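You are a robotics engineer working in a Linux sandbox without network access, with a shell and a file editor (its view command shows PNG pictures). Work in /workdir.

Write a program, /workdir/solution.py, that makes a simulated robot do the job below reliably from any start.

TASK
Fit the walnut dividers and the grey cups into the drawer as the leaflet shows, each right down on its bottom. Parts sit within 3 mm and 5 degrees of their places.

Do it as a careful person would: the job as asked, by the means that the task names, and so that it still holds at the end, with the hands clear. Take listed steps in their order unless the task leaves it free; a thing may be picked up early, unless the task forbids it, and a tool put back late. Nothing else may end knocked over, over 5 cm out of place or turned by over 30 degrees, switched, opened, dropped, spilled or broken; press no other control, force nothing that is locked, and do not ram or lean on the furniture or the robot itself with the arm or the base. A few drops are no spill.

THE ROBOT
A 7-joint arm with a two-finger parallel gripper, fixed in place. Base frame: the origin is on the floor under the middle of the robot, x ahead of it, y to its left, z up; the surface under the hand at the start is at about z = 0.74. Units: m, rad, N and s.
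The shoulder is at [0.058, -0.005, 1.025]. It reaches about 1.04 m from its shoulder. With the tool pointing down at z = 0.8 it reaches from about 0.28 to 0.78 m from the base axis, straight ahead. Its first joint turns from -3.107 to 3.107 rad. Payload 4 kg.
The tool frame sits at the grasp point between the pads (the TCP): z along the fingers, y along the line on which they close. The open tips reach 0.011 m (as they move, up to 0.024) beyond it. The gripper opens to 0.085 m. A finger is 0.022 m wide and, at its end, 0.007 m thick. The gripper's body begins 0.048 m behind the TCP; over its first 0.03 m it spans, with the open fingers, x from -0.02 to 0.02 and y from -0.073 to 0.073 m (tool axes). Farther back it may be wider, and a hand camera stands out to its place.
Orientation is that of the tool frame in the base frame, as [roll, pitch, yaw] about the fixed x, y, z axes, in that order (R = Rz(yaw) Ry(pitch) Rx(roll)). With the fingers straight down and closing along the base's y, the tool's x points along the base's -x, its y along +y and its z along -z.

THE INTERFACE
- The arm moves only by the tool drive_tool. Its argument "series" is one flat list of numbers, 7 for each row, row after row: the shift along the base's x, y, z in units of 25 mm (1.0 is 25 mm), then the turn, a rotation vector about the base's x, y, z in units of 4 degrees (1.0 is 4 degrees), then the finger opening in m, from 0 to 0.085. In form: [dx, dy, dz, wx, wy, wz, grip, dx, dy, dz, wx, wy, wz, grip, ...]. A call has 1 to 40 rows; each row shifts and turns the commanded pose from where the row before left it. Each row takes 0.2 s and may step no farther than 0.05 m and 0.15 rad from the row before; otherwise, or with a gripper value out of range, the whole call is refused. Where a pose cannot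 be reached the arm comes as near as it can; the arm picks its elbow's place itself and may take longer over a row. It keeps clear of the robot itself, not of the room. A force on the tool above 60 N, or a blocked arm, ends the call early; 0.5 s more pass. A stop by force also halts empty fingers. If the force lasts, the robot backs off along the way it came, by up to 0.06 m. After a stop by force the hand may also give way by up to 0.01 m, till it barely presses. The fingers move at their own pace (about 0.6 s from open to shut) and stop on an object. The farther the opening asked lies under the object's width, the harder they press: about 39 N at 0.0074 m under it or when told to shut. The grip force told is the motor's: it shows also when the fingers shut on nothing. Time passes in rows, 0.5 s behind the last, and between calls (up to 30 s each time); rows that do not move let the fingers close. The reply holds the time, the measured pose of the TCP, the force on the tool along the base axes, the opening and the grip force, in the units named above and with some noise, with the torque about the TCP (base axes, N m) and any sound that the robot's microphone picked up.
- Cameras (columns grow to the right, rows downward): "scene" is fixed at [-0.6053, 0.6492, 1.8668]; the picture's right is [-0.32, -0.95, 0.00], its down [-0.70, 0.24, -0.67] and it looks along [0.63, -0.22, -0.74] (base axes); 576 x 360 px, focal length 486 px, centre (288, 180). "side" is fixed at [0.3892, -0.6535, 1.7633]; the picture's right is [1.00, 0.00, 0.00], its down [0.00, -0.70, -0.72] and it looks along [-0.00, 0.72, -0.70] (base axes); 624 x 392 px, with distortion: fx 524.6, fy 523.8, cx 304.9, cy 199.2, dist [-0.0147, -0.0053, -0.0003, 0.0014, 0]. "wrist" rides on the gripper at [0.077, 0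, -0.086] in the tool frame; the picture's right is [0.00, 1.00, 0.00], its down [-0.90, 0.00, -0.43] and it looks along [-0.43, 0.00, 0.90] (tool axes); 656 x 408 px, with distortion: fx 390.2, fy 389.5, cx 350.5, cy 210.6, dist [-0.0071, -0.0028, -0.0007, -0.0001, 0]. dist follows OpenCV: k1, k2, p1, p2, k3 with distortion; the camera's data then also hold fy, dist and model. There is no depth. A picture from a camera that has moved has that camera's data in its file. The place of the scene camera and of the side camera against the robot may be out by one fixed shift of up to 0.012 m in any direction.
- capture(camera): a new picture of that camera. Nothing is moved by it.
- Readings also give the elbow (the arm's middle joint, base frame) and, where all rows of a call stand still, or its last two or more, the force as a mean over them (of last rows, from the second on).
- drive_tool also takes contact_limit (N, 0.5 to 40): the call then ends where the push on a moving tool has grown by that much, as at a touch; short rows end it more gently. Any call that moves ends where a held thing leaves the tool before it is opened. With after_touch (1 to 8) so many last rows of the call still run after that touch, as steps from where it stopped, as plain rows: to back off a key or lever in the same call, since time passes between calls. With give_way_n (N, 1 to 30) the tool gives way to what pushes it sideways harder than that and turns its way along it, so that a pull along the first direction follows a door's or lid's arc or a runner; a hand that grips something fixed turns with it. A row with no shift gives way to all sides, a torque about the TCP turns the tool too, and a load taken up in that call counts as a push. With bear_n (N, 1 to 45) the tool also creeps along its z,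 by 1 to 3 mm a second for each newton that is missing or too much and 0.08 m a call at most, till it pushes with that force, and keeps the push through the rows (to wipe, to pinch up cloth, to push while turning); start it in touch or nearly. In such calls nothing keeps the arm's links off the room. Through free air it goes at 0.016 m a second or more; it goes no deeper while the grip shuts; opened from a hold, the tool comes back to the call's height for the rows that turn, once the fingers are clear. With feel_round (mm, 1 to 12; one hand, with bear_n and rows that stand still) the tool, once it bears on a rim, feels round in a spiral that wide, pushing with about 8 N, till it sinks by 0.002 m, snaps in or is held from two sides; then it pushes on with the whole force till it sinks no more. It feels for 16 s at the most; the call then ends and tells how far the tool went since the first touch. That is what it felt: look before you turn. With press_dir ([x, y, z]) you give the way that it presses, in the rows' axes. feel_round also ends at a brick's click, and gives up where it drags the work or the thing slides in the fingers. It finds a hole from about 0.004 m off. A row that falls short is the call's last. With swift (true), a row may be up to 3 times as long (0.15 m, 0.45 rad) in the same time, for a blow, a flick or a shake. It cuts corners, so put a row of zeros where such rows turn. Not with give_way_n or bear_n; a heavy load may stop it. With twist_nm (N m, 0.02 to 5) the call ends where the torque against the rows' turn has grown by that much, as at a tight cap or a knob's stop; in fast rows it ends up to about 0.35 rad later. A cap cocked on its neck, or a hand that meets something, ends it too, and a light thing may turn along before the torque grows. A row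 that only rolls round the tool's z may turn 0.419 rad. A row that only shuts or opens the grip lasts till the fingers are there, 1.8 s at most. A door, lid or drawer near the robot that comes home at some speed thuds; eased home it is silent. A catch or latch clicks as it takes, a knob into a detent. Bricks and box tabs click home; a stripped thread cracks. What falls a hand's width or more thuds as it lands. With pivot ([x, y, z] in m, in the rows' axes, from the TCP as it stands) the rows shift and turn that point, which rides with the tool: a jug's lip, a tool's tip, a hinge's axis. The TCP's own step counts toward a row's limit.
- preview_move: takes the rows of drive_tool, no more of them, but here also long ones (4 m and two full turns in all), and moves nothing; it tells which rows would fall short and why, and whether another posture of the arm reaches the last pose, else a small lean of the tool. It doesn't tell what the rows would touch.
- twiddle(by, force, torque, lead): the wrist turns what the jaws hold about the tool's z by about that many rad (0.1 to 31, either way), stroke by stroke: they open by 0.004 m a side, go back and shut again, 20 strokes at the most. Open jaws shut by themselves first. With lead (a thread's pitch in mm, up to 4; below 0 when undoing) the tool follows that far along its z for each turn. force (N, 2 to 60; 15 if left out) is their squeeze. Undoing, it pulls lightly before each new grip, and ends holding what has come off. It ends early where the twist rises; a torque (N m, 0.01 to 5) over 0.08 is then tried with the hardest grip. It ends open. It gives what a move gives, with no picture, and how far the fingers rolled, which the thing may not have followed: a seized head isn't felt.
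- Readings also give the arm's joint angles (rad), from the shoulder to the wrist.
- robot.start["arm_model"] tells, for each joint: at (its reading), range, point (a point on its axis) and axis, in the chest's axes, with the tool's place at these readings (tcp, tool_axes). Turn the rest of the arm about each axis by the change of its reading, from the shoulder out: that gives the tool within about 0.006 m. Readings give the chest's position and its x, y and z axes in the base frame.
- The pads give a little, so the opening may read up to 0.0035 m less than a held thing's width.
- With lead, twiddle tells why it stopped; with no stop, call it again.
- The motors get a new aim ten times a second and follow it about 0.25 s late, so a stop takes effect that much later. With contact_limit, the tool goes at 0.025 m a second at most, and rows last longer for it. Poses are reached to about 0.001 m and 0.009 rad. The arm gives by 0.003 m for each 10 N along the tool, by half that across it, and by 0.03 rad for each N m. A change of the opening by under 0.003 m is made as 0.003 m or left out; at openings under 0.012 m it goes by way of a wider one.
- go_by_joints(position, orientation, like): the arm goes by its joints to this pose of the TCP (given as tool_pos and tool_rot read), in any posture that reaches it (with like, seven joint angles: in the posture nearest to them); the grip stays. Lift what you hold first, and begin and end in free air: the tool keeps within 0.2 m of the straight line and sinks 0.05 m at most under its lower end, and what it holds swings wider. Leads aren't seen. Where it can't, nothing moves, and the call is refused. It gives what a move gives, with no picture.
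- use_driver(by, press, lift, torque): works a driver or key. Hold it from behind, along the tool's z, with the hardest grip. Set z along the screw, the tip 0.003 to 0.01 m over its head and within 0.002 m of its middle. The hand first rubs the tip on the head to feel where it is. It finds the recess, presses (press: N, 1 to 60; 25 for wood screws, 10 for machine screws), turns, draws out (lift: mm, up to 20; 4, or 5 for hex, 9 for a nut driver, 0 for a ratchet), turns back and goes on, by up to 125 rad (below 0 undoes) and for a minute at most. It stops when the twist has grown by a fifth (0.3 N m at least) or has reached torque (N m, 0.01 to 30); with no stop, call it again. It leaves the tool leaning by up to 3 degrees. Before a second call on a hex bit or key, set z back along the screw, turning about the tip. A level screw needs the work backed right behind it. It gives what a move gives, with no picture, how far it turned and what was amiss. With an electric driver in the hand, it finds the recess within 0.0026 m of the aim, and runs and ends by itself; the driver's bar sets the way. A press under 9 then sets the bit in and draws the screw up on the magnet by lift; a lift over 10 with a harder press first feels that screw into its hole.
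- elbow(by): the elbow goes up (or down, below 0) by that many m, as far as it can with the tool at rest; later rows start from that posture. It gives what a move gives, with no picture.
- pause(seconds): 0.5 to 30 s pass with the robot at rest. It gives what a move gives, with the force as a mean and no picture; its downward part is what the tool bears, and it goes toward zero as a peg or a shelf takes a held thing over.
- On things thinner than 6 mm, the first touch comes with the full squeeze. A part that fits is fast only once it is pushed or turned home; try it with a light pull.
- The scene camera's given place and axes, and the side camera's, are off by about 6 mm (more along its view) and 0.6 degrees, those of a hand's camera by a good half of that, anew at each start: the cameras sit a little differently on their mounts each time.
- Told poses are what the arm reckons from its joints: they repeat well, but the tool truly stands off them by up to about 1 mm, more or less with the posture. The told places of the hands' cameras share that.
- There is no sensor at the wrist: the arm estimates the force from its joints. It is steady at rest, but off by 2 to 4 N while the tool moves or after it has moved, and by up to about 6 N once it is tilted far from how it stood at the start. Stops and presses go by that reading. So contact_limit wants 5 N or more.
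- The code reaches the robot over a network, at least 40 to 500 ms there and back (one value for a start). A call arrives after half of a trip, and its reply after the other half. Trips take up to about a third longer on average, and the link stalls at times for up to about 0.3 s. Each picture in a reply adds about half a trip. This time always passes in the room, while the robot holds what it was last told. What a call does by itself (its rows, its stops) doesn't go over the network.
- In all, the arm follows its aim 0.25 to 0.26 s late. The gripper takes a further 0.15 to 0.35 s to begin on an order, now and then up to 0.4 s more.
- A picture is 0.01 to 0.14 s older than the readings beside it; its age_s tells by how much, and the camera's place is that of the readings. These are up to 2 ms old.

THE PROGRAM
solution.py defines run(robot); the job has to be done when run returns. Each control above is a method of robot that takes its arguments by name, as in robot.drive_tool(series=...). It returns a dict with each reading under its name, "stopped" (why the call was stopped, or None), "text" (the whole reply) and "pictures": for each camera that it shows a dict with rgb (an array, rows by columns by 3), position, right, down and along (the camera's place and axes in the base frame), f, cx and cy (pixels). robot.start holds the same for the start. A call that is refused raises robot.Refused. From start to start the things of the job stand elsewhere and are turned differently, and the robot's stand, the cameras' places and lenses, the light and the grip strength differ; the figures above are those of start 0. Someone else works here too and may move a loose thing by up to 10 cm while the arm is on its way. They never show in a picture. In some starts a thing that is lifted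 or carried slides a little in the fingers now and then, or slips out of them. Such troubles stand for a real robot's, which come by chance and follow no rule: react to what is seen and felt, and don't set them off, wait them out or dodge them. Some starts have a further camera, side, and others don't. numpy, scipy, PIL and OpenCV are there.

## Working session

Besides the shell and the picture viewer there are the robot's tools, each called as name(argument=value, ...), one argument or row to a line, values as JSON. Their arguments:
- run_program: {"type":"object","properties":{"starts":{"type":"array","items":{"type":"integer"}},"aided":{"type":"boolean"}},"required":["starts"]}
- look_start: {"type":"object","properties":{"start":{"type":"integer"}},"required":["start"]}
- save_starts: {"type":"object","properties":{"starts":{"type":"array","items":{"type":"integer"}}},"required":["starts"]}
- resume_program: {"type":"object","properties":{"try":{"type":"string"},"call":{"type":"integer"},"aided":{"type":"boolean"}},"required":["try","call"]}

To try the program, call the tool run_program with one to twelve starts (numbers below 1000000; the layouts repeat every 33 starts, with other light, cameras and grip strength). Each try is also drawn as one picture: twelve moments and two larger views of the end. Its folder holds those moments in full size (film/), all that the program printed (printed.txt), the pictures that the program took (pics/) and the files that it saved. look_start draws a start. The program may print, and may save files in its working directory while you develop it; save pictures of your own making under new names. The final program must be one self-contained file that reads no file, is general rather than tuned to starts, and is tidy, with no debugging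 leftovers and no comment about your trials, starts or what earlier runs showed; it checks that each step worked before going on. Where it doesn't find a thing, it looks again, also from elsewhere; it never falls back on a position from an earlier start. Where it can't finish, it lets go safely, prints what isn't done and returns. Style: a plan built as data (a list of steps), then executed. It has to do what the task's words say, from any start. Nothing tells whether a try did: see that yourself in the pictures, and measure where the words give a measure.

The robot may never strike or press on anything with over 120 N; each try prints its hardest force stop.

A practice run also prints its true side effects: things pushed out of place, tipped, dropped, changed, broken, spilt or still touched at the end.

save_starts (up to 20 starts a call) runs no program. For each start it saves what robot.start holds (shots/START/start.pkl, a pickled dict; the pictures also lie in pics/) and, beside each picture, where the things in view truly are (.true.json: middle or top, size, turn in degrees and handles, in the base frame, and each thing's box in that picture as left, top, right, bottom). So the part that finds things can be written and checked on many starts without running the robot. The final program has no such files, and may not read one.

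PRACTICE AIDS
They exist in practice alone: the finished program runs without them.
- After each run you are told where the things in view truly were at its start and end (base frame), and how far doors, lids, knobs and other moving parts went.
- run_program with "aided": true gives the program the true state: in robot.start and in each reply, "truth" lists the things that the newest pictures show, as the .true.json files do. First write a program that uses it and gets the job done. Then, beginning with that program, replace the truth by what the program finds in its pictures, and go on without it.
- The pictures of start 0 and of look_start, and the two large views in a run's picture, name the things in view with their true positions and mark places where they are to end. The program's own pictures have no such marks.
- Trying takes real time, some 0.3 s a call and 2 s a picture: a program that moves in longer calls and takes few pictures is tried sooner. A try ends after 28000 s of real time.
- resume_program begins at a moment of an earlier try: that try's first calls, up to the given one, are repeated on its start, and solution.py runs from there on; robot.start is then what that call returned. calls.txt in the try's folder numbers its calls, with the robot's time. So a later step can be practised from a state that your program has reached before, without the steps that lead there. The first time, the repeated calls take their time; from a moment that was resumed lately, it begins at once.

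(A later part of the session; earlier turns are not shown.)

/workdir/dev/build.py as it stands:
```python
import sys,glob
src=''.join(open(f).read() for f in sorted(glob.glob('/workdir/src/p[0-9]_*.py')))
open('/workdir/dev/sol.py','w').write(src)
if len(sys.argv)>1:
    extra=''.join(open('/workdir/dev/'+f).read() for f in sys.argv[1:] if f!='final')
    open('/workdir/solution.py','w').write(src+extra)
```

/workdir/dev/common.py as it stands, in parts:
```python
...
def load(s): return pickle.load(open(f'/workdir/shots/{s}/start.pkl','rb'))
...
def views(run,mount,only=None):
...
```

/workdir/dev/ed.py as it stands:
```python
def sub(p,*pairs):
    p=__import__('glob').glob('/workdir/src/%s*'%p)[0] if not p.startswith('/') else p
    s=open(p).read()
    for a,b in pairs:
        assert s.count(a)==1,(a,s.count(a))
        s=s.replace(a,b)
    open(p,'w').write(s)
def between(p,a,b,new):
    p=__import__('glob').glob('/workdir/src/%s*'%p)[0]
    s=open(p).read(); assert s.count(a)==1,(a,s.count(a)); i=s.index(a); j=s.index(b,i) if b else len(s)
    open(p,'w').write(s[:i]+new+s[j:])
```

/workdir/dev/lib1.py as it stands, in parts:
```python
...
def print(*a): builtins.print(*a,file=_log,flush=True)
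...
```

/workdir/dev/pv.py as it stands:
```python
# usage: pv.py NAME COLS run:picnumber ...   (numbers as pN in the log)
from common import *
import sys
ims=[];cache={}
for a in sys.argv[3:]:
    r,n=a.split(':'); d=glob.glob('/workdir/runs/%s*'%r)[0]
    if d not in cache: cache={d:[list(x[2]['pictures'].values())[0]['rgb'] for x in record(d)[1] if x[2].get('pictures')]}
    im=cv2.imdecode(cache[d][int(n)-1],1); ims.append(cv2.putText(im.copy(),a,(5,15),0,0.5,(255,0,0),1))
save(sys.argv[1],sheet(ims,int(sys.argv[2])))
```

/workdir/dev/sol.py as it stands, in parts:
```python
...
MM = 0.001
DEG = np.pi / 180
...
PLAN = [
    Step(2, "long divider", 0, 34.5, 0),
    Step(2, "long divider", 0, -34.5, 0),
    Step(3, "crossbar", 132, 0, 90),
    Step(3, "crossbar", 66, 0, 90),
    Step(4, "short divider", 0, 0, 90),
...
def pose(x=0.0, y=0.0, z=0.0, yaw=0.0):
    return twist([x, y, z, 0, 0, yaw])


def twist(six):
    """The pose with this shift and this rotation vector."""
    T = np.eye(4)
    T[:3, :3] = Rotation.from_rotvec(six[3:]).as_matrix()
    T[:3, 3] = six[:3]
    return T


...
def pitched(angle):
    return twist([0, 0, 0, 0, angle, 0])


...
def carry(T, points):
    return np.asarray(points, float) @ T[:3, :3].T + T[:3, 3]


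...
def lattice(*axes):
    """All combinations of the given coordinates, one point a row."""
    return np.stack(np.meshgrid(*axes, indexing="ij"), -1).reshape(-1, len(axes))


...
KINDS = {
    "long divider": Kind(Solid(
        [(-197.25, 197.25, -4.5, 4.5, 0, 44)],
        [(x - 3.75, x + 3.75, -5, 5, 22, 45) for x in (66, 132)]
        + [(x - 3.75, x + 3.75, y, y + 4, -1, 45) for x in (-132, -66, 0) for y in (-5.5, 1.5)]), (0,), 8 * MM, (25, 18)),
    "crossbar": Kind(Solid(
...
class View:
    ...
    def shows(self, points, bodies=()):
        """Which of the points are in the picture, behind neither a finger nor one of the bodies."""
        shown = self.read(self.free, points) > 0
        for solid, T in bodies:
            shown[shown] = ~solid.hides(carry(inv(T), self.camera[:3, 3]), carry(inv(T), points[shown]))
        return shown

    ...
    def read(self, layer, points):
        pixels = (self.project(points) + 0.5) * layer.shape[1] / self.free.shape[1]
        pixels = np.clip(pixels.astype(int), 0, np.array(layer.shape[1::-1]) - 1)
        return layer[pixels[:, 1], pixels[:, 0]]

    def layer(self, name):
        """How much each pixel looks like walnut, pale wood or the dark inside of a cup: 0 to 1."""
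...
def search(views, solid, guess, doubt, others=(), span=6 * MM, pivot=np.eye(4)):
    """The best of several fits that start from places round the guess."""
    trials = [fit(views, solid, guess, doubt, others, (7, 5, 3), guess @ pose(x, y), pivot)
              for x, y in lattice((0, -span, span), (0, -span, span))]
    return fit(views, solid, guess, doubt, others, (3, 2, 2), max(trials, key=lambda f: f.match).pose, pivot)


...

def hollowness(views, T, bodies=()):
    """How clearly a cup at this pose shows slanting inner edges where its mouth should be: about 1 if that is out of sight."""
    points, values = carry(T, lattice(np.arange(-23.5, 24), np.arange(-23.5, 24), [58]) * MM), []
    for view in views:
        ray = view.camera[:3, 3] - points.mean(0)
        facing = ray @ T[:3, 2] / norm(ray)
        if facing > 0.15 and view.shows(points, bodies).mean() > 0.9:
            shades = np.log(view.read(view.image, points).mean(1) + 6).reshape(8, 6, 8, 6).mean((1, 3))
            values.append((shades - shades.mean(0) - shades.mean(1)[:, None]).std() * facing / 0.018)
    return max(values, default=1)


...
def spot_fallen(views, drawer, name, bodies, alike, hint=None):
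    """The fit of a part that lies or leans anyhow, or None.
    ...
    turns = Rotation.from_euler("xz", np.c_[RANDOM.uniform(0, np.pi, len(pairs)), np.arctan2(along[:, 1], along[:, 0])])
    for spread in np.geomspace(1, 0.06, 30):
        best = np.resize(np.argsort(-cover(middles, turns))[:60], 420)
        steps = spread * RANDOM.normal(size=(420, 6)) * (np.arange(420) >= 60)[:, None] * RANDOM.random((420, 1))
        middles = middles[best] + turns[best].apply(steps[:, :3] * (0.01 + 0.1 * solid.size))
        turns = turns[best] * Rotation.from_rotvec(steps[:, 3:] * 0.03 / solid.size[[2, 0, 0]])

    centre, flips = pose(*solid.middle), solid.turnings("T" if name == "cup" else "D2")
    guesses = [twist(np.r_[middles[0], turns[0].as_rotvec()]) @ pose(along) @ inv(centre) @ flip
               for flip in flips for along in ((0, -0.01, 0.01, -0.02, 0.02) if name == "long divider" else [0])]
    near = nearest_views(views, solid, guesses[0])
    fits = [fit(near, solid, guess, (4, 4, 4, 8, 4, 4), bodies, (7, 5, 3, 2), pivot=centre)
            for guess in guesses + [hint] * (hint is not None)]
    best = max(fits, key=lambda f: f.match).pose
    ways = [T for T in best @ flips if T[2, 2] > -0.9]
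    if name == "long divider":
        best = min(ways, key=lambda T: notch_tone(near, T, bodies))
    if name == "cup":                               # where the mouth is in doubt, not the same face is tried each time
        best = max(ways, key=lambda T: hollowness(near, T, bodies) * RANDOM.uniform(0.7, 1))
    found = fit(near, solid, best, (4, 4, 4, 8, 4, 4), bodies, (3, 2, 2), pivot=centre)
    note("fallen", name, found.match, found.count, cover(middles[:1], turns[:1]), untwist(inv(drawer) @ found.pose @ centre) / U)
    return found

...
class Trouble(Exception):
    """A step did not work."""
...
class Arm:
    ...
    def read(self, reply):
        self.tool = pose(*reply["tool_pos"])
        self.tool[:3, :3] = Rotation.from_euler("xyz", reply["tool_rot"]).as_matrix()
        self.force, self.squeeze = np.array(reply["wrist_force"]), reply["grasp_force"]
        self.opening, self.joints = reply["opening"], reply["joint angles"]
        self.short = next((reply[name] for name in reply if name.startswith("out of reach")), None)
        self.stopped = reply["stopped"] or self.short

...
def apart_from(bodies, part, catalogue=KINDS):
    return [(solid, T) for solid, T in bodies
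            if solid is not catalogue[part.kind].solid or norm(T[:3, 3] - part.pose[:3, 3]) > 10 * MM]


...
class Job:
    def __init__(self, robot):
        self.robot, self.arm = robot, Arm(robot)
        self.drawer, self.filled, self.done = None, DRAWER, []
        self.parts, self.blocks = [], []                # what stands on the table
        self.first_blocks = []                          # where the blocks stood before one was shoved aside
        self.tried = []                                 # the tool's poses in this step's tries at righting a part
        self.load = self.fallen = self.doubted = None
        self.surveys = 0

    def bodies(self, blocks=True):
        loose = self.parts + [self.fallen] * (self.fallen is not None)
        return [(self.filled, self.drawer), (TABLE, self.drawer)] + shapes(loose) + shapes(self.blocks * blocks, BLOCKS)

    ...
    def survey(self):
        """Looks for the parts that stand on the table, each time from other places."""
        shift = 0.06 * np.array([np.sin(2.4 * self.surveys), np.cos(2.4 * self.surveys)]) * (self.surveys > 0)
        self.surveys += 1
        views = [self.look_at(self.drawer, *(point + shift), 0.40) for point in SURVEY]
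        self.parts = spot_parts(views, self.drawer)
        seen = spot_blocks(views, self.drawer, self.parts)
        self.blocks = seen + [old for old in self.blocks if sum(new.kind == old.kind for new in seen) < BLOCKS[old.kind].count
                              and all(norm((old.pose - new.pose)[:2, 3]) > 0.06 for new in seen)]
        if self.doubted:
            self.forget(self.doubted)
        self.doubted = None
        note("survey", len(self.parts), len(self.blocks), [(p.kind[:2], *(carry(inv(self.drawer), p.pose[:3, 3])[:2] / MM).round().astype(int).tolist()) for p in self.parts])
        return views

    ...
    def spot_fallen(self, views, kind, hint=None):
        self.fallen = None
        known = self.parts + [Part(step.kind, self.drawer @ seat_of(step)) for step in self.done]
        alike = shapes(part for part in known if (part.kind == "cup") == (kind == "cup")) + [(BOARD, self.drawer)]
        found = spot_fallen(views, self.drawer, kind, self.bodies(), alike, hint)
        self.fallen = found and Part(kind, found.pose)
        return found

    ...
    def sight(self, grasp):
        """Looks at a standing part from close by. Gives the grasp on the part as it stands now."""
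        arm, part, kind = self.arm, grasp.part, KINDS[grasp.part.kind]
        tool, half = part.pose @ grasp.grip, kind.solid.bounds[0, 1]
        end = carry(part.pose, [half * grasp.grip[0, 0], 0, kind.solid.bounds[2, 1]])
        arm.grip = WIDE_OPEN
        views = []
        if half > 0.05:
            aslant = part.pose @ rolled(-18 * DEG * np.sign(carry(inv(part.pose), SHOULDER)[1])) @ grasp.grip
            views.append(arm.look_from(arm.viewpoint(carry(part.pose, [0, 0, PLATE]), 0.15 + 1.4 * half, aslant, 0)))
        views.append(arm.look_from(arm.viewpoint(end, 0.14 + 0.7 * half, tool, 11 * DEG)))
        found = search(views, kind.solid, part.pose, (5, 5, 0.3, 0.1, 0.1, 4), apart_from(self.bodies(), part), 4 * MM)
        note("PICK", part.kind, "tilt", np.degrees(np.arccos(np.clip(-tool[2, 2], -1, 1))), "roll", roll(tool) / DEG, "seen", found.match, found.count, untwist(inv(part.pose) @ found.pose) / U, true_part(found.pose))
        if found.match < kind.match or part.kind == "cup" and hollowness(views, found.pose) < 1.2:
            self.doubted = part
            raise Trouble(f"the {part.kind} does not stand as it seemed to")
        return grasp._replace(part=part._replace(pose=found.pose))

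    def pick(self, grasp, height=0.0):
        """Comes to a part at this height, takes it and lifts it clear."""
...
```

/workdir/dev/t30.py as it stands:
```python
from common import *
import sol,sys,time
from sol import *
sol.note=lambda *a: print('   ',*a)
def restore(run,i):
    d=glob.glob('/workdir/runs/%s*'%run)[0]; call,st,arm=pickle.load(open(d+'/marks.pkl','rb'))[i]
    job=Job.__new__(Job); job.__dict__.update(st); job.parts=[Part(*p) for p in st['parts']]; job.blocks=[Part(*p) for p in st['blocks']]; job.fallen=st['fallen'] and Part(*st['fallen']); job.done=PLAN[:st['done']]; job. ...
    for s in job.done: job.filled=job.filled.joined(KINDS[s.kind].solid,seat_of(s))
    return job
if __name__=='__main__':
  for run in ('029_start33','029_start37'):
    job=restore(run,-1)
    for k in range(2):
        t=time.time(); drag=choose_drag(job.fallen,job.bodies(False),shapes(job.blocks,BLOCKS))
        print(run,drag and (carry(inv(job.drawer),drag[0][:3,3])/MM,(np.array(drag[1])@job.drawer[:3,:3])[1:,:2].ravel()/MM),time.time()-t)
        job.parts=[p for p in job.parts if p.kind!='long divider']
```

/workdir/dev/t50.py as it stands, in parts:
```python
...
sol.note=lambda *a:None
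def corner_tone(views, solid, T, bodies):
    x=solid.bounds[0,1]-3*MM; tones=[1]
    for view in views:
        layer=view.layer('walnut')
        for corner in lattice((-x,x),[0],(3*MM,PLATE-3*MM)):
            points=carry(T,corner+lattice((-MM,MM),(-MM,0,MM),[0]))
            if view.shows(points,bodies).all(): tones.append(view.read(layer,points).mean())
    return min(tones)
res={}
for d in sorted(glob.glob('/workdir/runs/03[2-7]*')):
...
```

```bash
cd /workdir/dev; python3 - <<'EOF'
from ed import *
sub('p2',("""def hollowness(views""",'''def corner_tone(views, solid, T, bodies):
    """How much like walnut the least likely corner of a standing divider looks. Its long edges don't tell a shift along them."""
    corners = solid.middle + lattice((-1, 1), [0], (-1, 1)) * (solid.size / 2 - 3 * MM)
    patches = [carry(T, corner + lattice((-MM, MM), (-MM, 0, MM), [0])) for corner in corners]
    return min((view.read(view.layer("walnut"), points).mean() for view in views for points in patches
                if view.shows(points, bodies).all()), default=1)


def hollowness(views'''))
sub('p4',("""        found = search(views, kind.solid, part.pose, (5, 5, 0.3, 0.1, 0.1, 4), apart_from(self.bodies(), part), 4 * MM)
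""","""        others = apart_from(self.bodies(), part)
        found = search(views, kind.solid, part.pose, (5, 5, 0.3, 0.1, 0.1, 4), others, 4 * MM)
"""),("""            raise Trouble(f"the {part.kind} does not stand as it seemed to")
""","""            raise Trouble(f"the {part.kind} does not stand as it seemed to")
        if part.kind != "cup" and not self.fresh and corner_tone(views, kind.solid, found.pose, others) < 0.1:
            raise Trouble(f"the {part.kind} has been moved")
"""),("""        self.surveys = 0
""","""        self.surveys, self.fresh = 0, False             # fresh: whether the table was surveyed in this step
"""),("""        self.surveys += 1
""","""        self.surveys, self.fresh = self.surveys + 1, True
"""),("""        self.tried = []
        for attempt""","""        self.tried, self.fresh = [], False
        for attempt"""))
EOF
python3 build.py; cat > t51.py <<'EOF'
# redo the recorded close looks at fallen parts
from t30 import *
import os
sol.note=lambda *a:None
kind=sys.argv[1]; tot=[]
for d in sorted(sum((glob.glob('/workdir/runs/%s*'%a) for a in sys.argv[2:]),[])):
    run=d.split('/')[-1]; M=pickle.load(open(d+'/marks.pkl','rb'))
    ev=[(int(l.split()[0][1:]),int(l.split()[1][1:])) for l in open(d+'/log.txt') if ' LOCATED '+kind in l][:6]
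    if not ev: continue
    vs=views(d,M[-1][2]['mount'],{p-k for c,p in ev for k in range(3)}); out=[]
    for c,p in ev:
        i=max(i for i,m in enumerate(M) if m[0]<=c); job=restore(run,i); name=PLAN[len(job.done)].kind; S=KINDS[name].solid
        f=job.spot_fallen(vs[p-3:p],name)
        if not f: out.append('none'); continue
        mid=carry(f.pose,S.middle); t=min((t for t in vs[p-1].truth if kind in t['name']),key=lambda t:norm(mid-t['centre']),default=None)
        if not t: out.append('?'); continue
        tilt=np.degrees(np.arccos(abs(f.pose[2,2]))); tt=min(t['tilt'],180-t['tilt']); e=norm(mid-t['centre'])/MM
        out.append('p%d %.2f e%.0f %d/%d'%(p,f.match,e,tt,tilt)); tot.append((e<4 and abs(tt-tilt)<12,f.match>KINDS[name].match+.06))
    print(run,' | '.join(out))
tot=np.array(tot); print('n',len(tot),'right+accepted',(tot[:,0]&tot[:,1]).sum(),'wrong+accepted',(~tot[:,0]&tot[:,1]).sum(),'right+refused',(tot[:,0]&~tot[:,1]).sum())
EOF
time python3 t51.py short 037 036 033
```

```text
033_start34 p124 0.89 e1 90/88 | p128 0.87 e1 90/89
033_start36 p262 0.94 e1 90/89 | p266 0.87 e1 90/89
033_start38 p190 0.90 e1 0/0 | p209 0.89 e0 4/4 | p229 0.38 e27 90/82 | p236 0.29 e24 90/87 | p243 0.51 e17 90/79 | p246 0.59 e8 90/85
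033_start39 p353 0.45 e45 34/81 | p356 0.33 e32 34/87 | p371 0.56 e79 40/82 | p374 0.47 e84 40/75 | p378 0.57 e160 0/89 | p403 0.49 e9 89/84
036_start43 p108 0.90 e1 90/89
036_start44 p108 0.88 e0 90/89
036_start45 p108 0.81 e1 90/88
036_start46 p108 0.89 e1 90/86
036_start48 p194 0.79 e1 90/89 | p198 0.89 e1 90/89
037_start50 p111 0.90 e1 90/89
037_start51 p73 0.97 e1 1/0 | p120 0.98 e1 0/0 | p136 1.00 e1 0/0
037_start52 p90 0.30 e10 90/10 | p93 0.37 e10 90/7 | p96 0.43 e17 90/43 | p111 0.39 e18 90/8 | p114 0.42 e18 90/19 | p117 0.44 e11 90/2
037_start53 p103 0.68 e5 90/11 | p180 0.57 e10 90/3 | p183 0.55 e6 90/20 | p186 0.91 e0 90/89 | p201 0.52 e4 90/41 | p227 0.53 e16 10/50
037_start54 p155 0.92 e2 0/0 | p194 0.85 e1 90/89
n 40 right+accepted 19 wrong+accepted 0 right+refused 0
real	2m7.628s
user	3m29.131s
sys	0m0.772s
```

```bash
cd /workdir/dev; python3 - <<'EOF'
from ed import *
sub('p2',("""    guesses = [twist(np.r_[middles[0], turns[0].as_rotvec()]) @ pose(along) @ inv(centre) @ flip
               for flip in flips for along in ((0, -0.01, 0.01, -0.02, 0.02) if name == "long divider" else [0])]
""","""    nudges = {"long divider": [pose(x * MM) for x in (0, -10, 10, -20, 20)],
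              "short divider": [pose(x * MM, 0, z * MM) @ pitched(turn * DEG)
                                for x, z, turn in lattice((0, -10, 10), (0, -10, 10), (0, 45, 90, 135))]}
    guesses = [twist(np.r_[middles[0], turns[0].as_rotvec()]) @ nudge @ inv(centre) @ flip
               for flip in flips[:1 if name == "short divider" else None] for nudge in nudges.get(name, [np.eye(4)])]
"""))
EOF
python3 build.py; time python3 t51.py short 037_start52 037_start53 033_start38 033_start39; python3 pv.py a 3 037_start52:88 037_start52:89 037_start52:90 033_start38:227 033_start38:228 033_start38:229
```

```text
033_start38 p190 0.90 e1 0/0 | p209 0.89 e0 4/4 | p229 1.00 e33 90/86 | p236 0.53 e29 90/89 | p243 1.00 e24 90/83 | p246 0.70 e5 90/84
033_start39 p353 0.73 e83 34/87 | p356 0.54 e45 34/83 | p371 0.52 e78 40/87 | p374 0.67 e80 40/80 | p378 0.58 e161 0/86 | p403 0.56 e11 89/88
037_start52 p90 0.54 e9 90/21 | p93 0.57 e6 90/81 | p96 0.45 e3 90/89 | p111 0.90 e1 90/89 | p114 0.52 e34 90/14 | p117 0.48 e21 90/3
037_start53 p103 0.83 e12 90/86 | p180 0.95 e0 90/89 | p183 0.94 e0 90/89 | p186 0.91 e0 90/89 | p201 0.69 e2 90/82 | p227 0.74 e4 10/19
n 24 right+accepted 8 wrong+accepted 5 right+refused 1
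real	2m1.195s
user	2m49.052s
sys	0m0.943s
```

View /workdir/v/a.png

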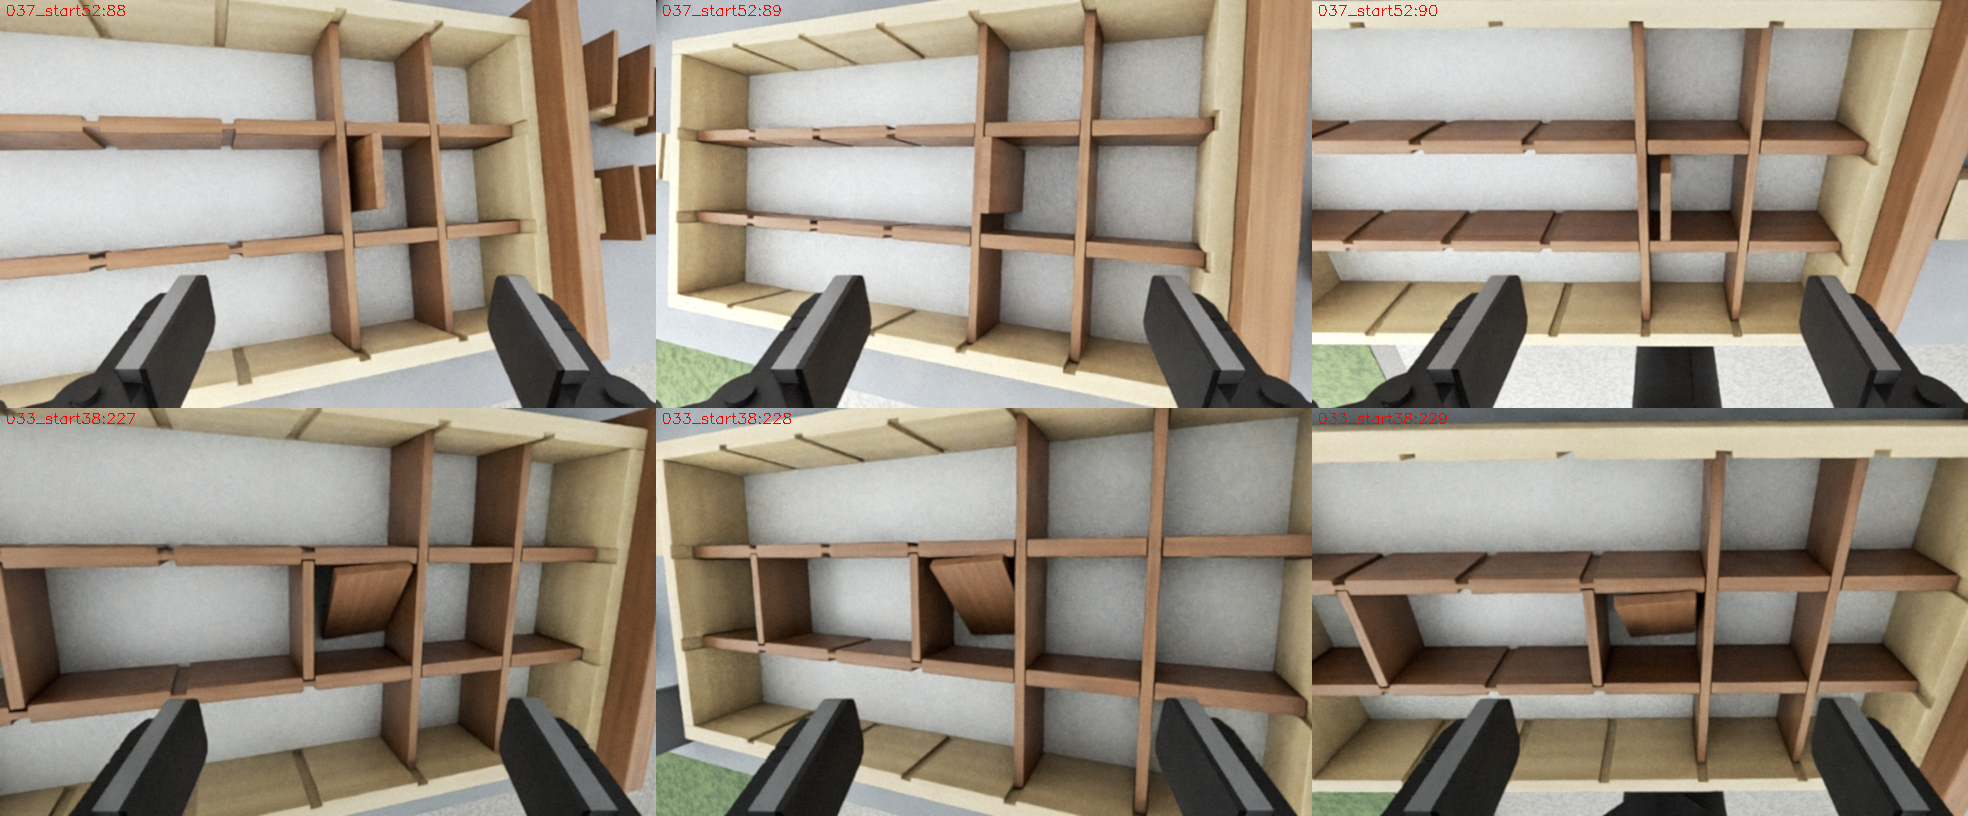

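```bash
cd /workdir/dev; python3 - <<'EOF'
from ed import *
sub('p2',("""    best = max(fits, key=lambda f: f.match).pose
    ways =""","""    best = max(fits, key=lambda f: f.match * f.count ** 0.5).pose
    ways ="""))
EOF
python3 build.py; (python3 t51.py short 037_start52 037_start53 033_start38 033_start39 > /tmp/a.txt &  python3 t51.py short 036 033_start34 033_start36 037_start50 037_start51 037_start54 | tail -1; python3 t51.py cup 033 037| tail -9;  wait); cat /tmp/a.txt
```

```text
n 16 right+accepted 16 wrong+accepted 0 right+refused 0
033_start34 p157 0.74 e2 90/89 | p161 0.69 e1 90/89 | p178 0.62 e1 90/89 | p193 0.63 e2 90/89 | p210 0.62 e1 90/89 | p227 0.70 e2 90/89
033_start36 p295 0.19 e137 0/87 | p298 0.19 e136 0/89 | p301 0.18 e174 0/76 | p316 0.81 e2 90/89 | p320 0.77 e1 90/89
033_start38 p409 0.62 e1 90/88 | p430 0.69 e2 90/89 | p433 0.71 e2 90/89 | p448 0.65 e2 90/89 | p452 0.79 e3 90/89 | p456 0.79 e2 90/89
033_start39 p765 0.70 e2 90/89 | p769 0.67 e1 90/89 | p773 0.64 e1 90/89 | p777 0.69 e2 90/89 | p781 0.71 e2 90/89 | p785 0.33 e157 90/86
037_start50 p162 0.59 e1 90/89 | p166 0.73 e1 90/89
037_start51 p160 0.12 e59 0/0 | p163 0.27 e33 0/79 | p166 0.28 e36 0/76 | ? | p213 0.81 e2 90/89
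037_start52 p269 0.26 e10 67/12
n 30 right+accepted 22 wrong+accepted 0 right+refused 0
033_start38 p190 0.90 e1 0/0 | p209 0.89 e0 4/4 | p229 0.53 e11 90/63 | p236 0.47 e23 90/84 | p243 0.59 e22 90/88 | p246 0.70 e5 90/84
033_start39 p353 0.73 e83 34/87 | p356 0.47 e42 34/87 | p371 0.46 e71 40/78 | p374 0.67 e80 40/80 | p378 0.58 e161 0/86 | p403 0.56 e11 89/88
037_start52 p90 0.54 e9 90/21 | p93 0.50 e6 90/13 | p96 0.45 e3 90/89 | p111 0.90 e1 90/89 | p114 0.52 e34 90/14 | p117 0.42 e14 90/6
037_start53 p103 0.72 e6 90/72 | p180 0.95 e0 90/89 | p183 0.94 e0 90/89 | p186 0.91 e0 90/89 | p201 0.62 e14 90/0 | p227 0.74 e4 10/19
n 24 right+accepted 7 wrong+accepted 3 right+refused 1
```

```bash
cd /workdir/dev; (python3 t51.py long 036 037 033 > /tmp/a.txt & python3 t51.py crossbar 036 037 033 | tail -1; wait); cat /tmp/a.txt | cut -c1-200; python3 build.py rec.py
```

```text
n 34 right+accepted 29 wrong+accepted 0 right+refused 1
033_start36 p32 0.84 e2 52/55 | p47 0.84 e1 90/87 | p62 0.88 e1 90/89 | p66 0.92 e1 90/88
033_start38 p44 0.91 e1 0/0
033_start39 p32 0.76 e2 56/57 | p39 0.49 e11 56/82 | p54 0.85 e0 78/77 | p69 0.82 e1 90/89 | p73 0.86 e1 90/88
033_start41 p32 0.56 e20 30/84 | p35 0.85 e1 30/31 | p42 0.57 e15 30/64 | p57 0.58 e13 44/80 | p72 0.59 e3 44/56 | p87 0.75 e5 90/73
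033_start42 p32 0.78 e2 64/71 | p39 0.85 e0 67/65 | p54 0.87 e1 90/89 | p69 0.89 e2 90/88 | p84 0.91 e1 90/89 | p99 0.90 e1 90/88
036_start48 p32 0.90 e1 33/33 | p47 0.89 e1 90/88 | p62 0.86 e1 90/88 | p66 0.84 e66 90/89
037_start52 p32 0.89 e1 0/0
037_start54 p60 0.73 e3 0/0
n 28 right+accepted 21 wrong+accepted 2 right+refused 0
```

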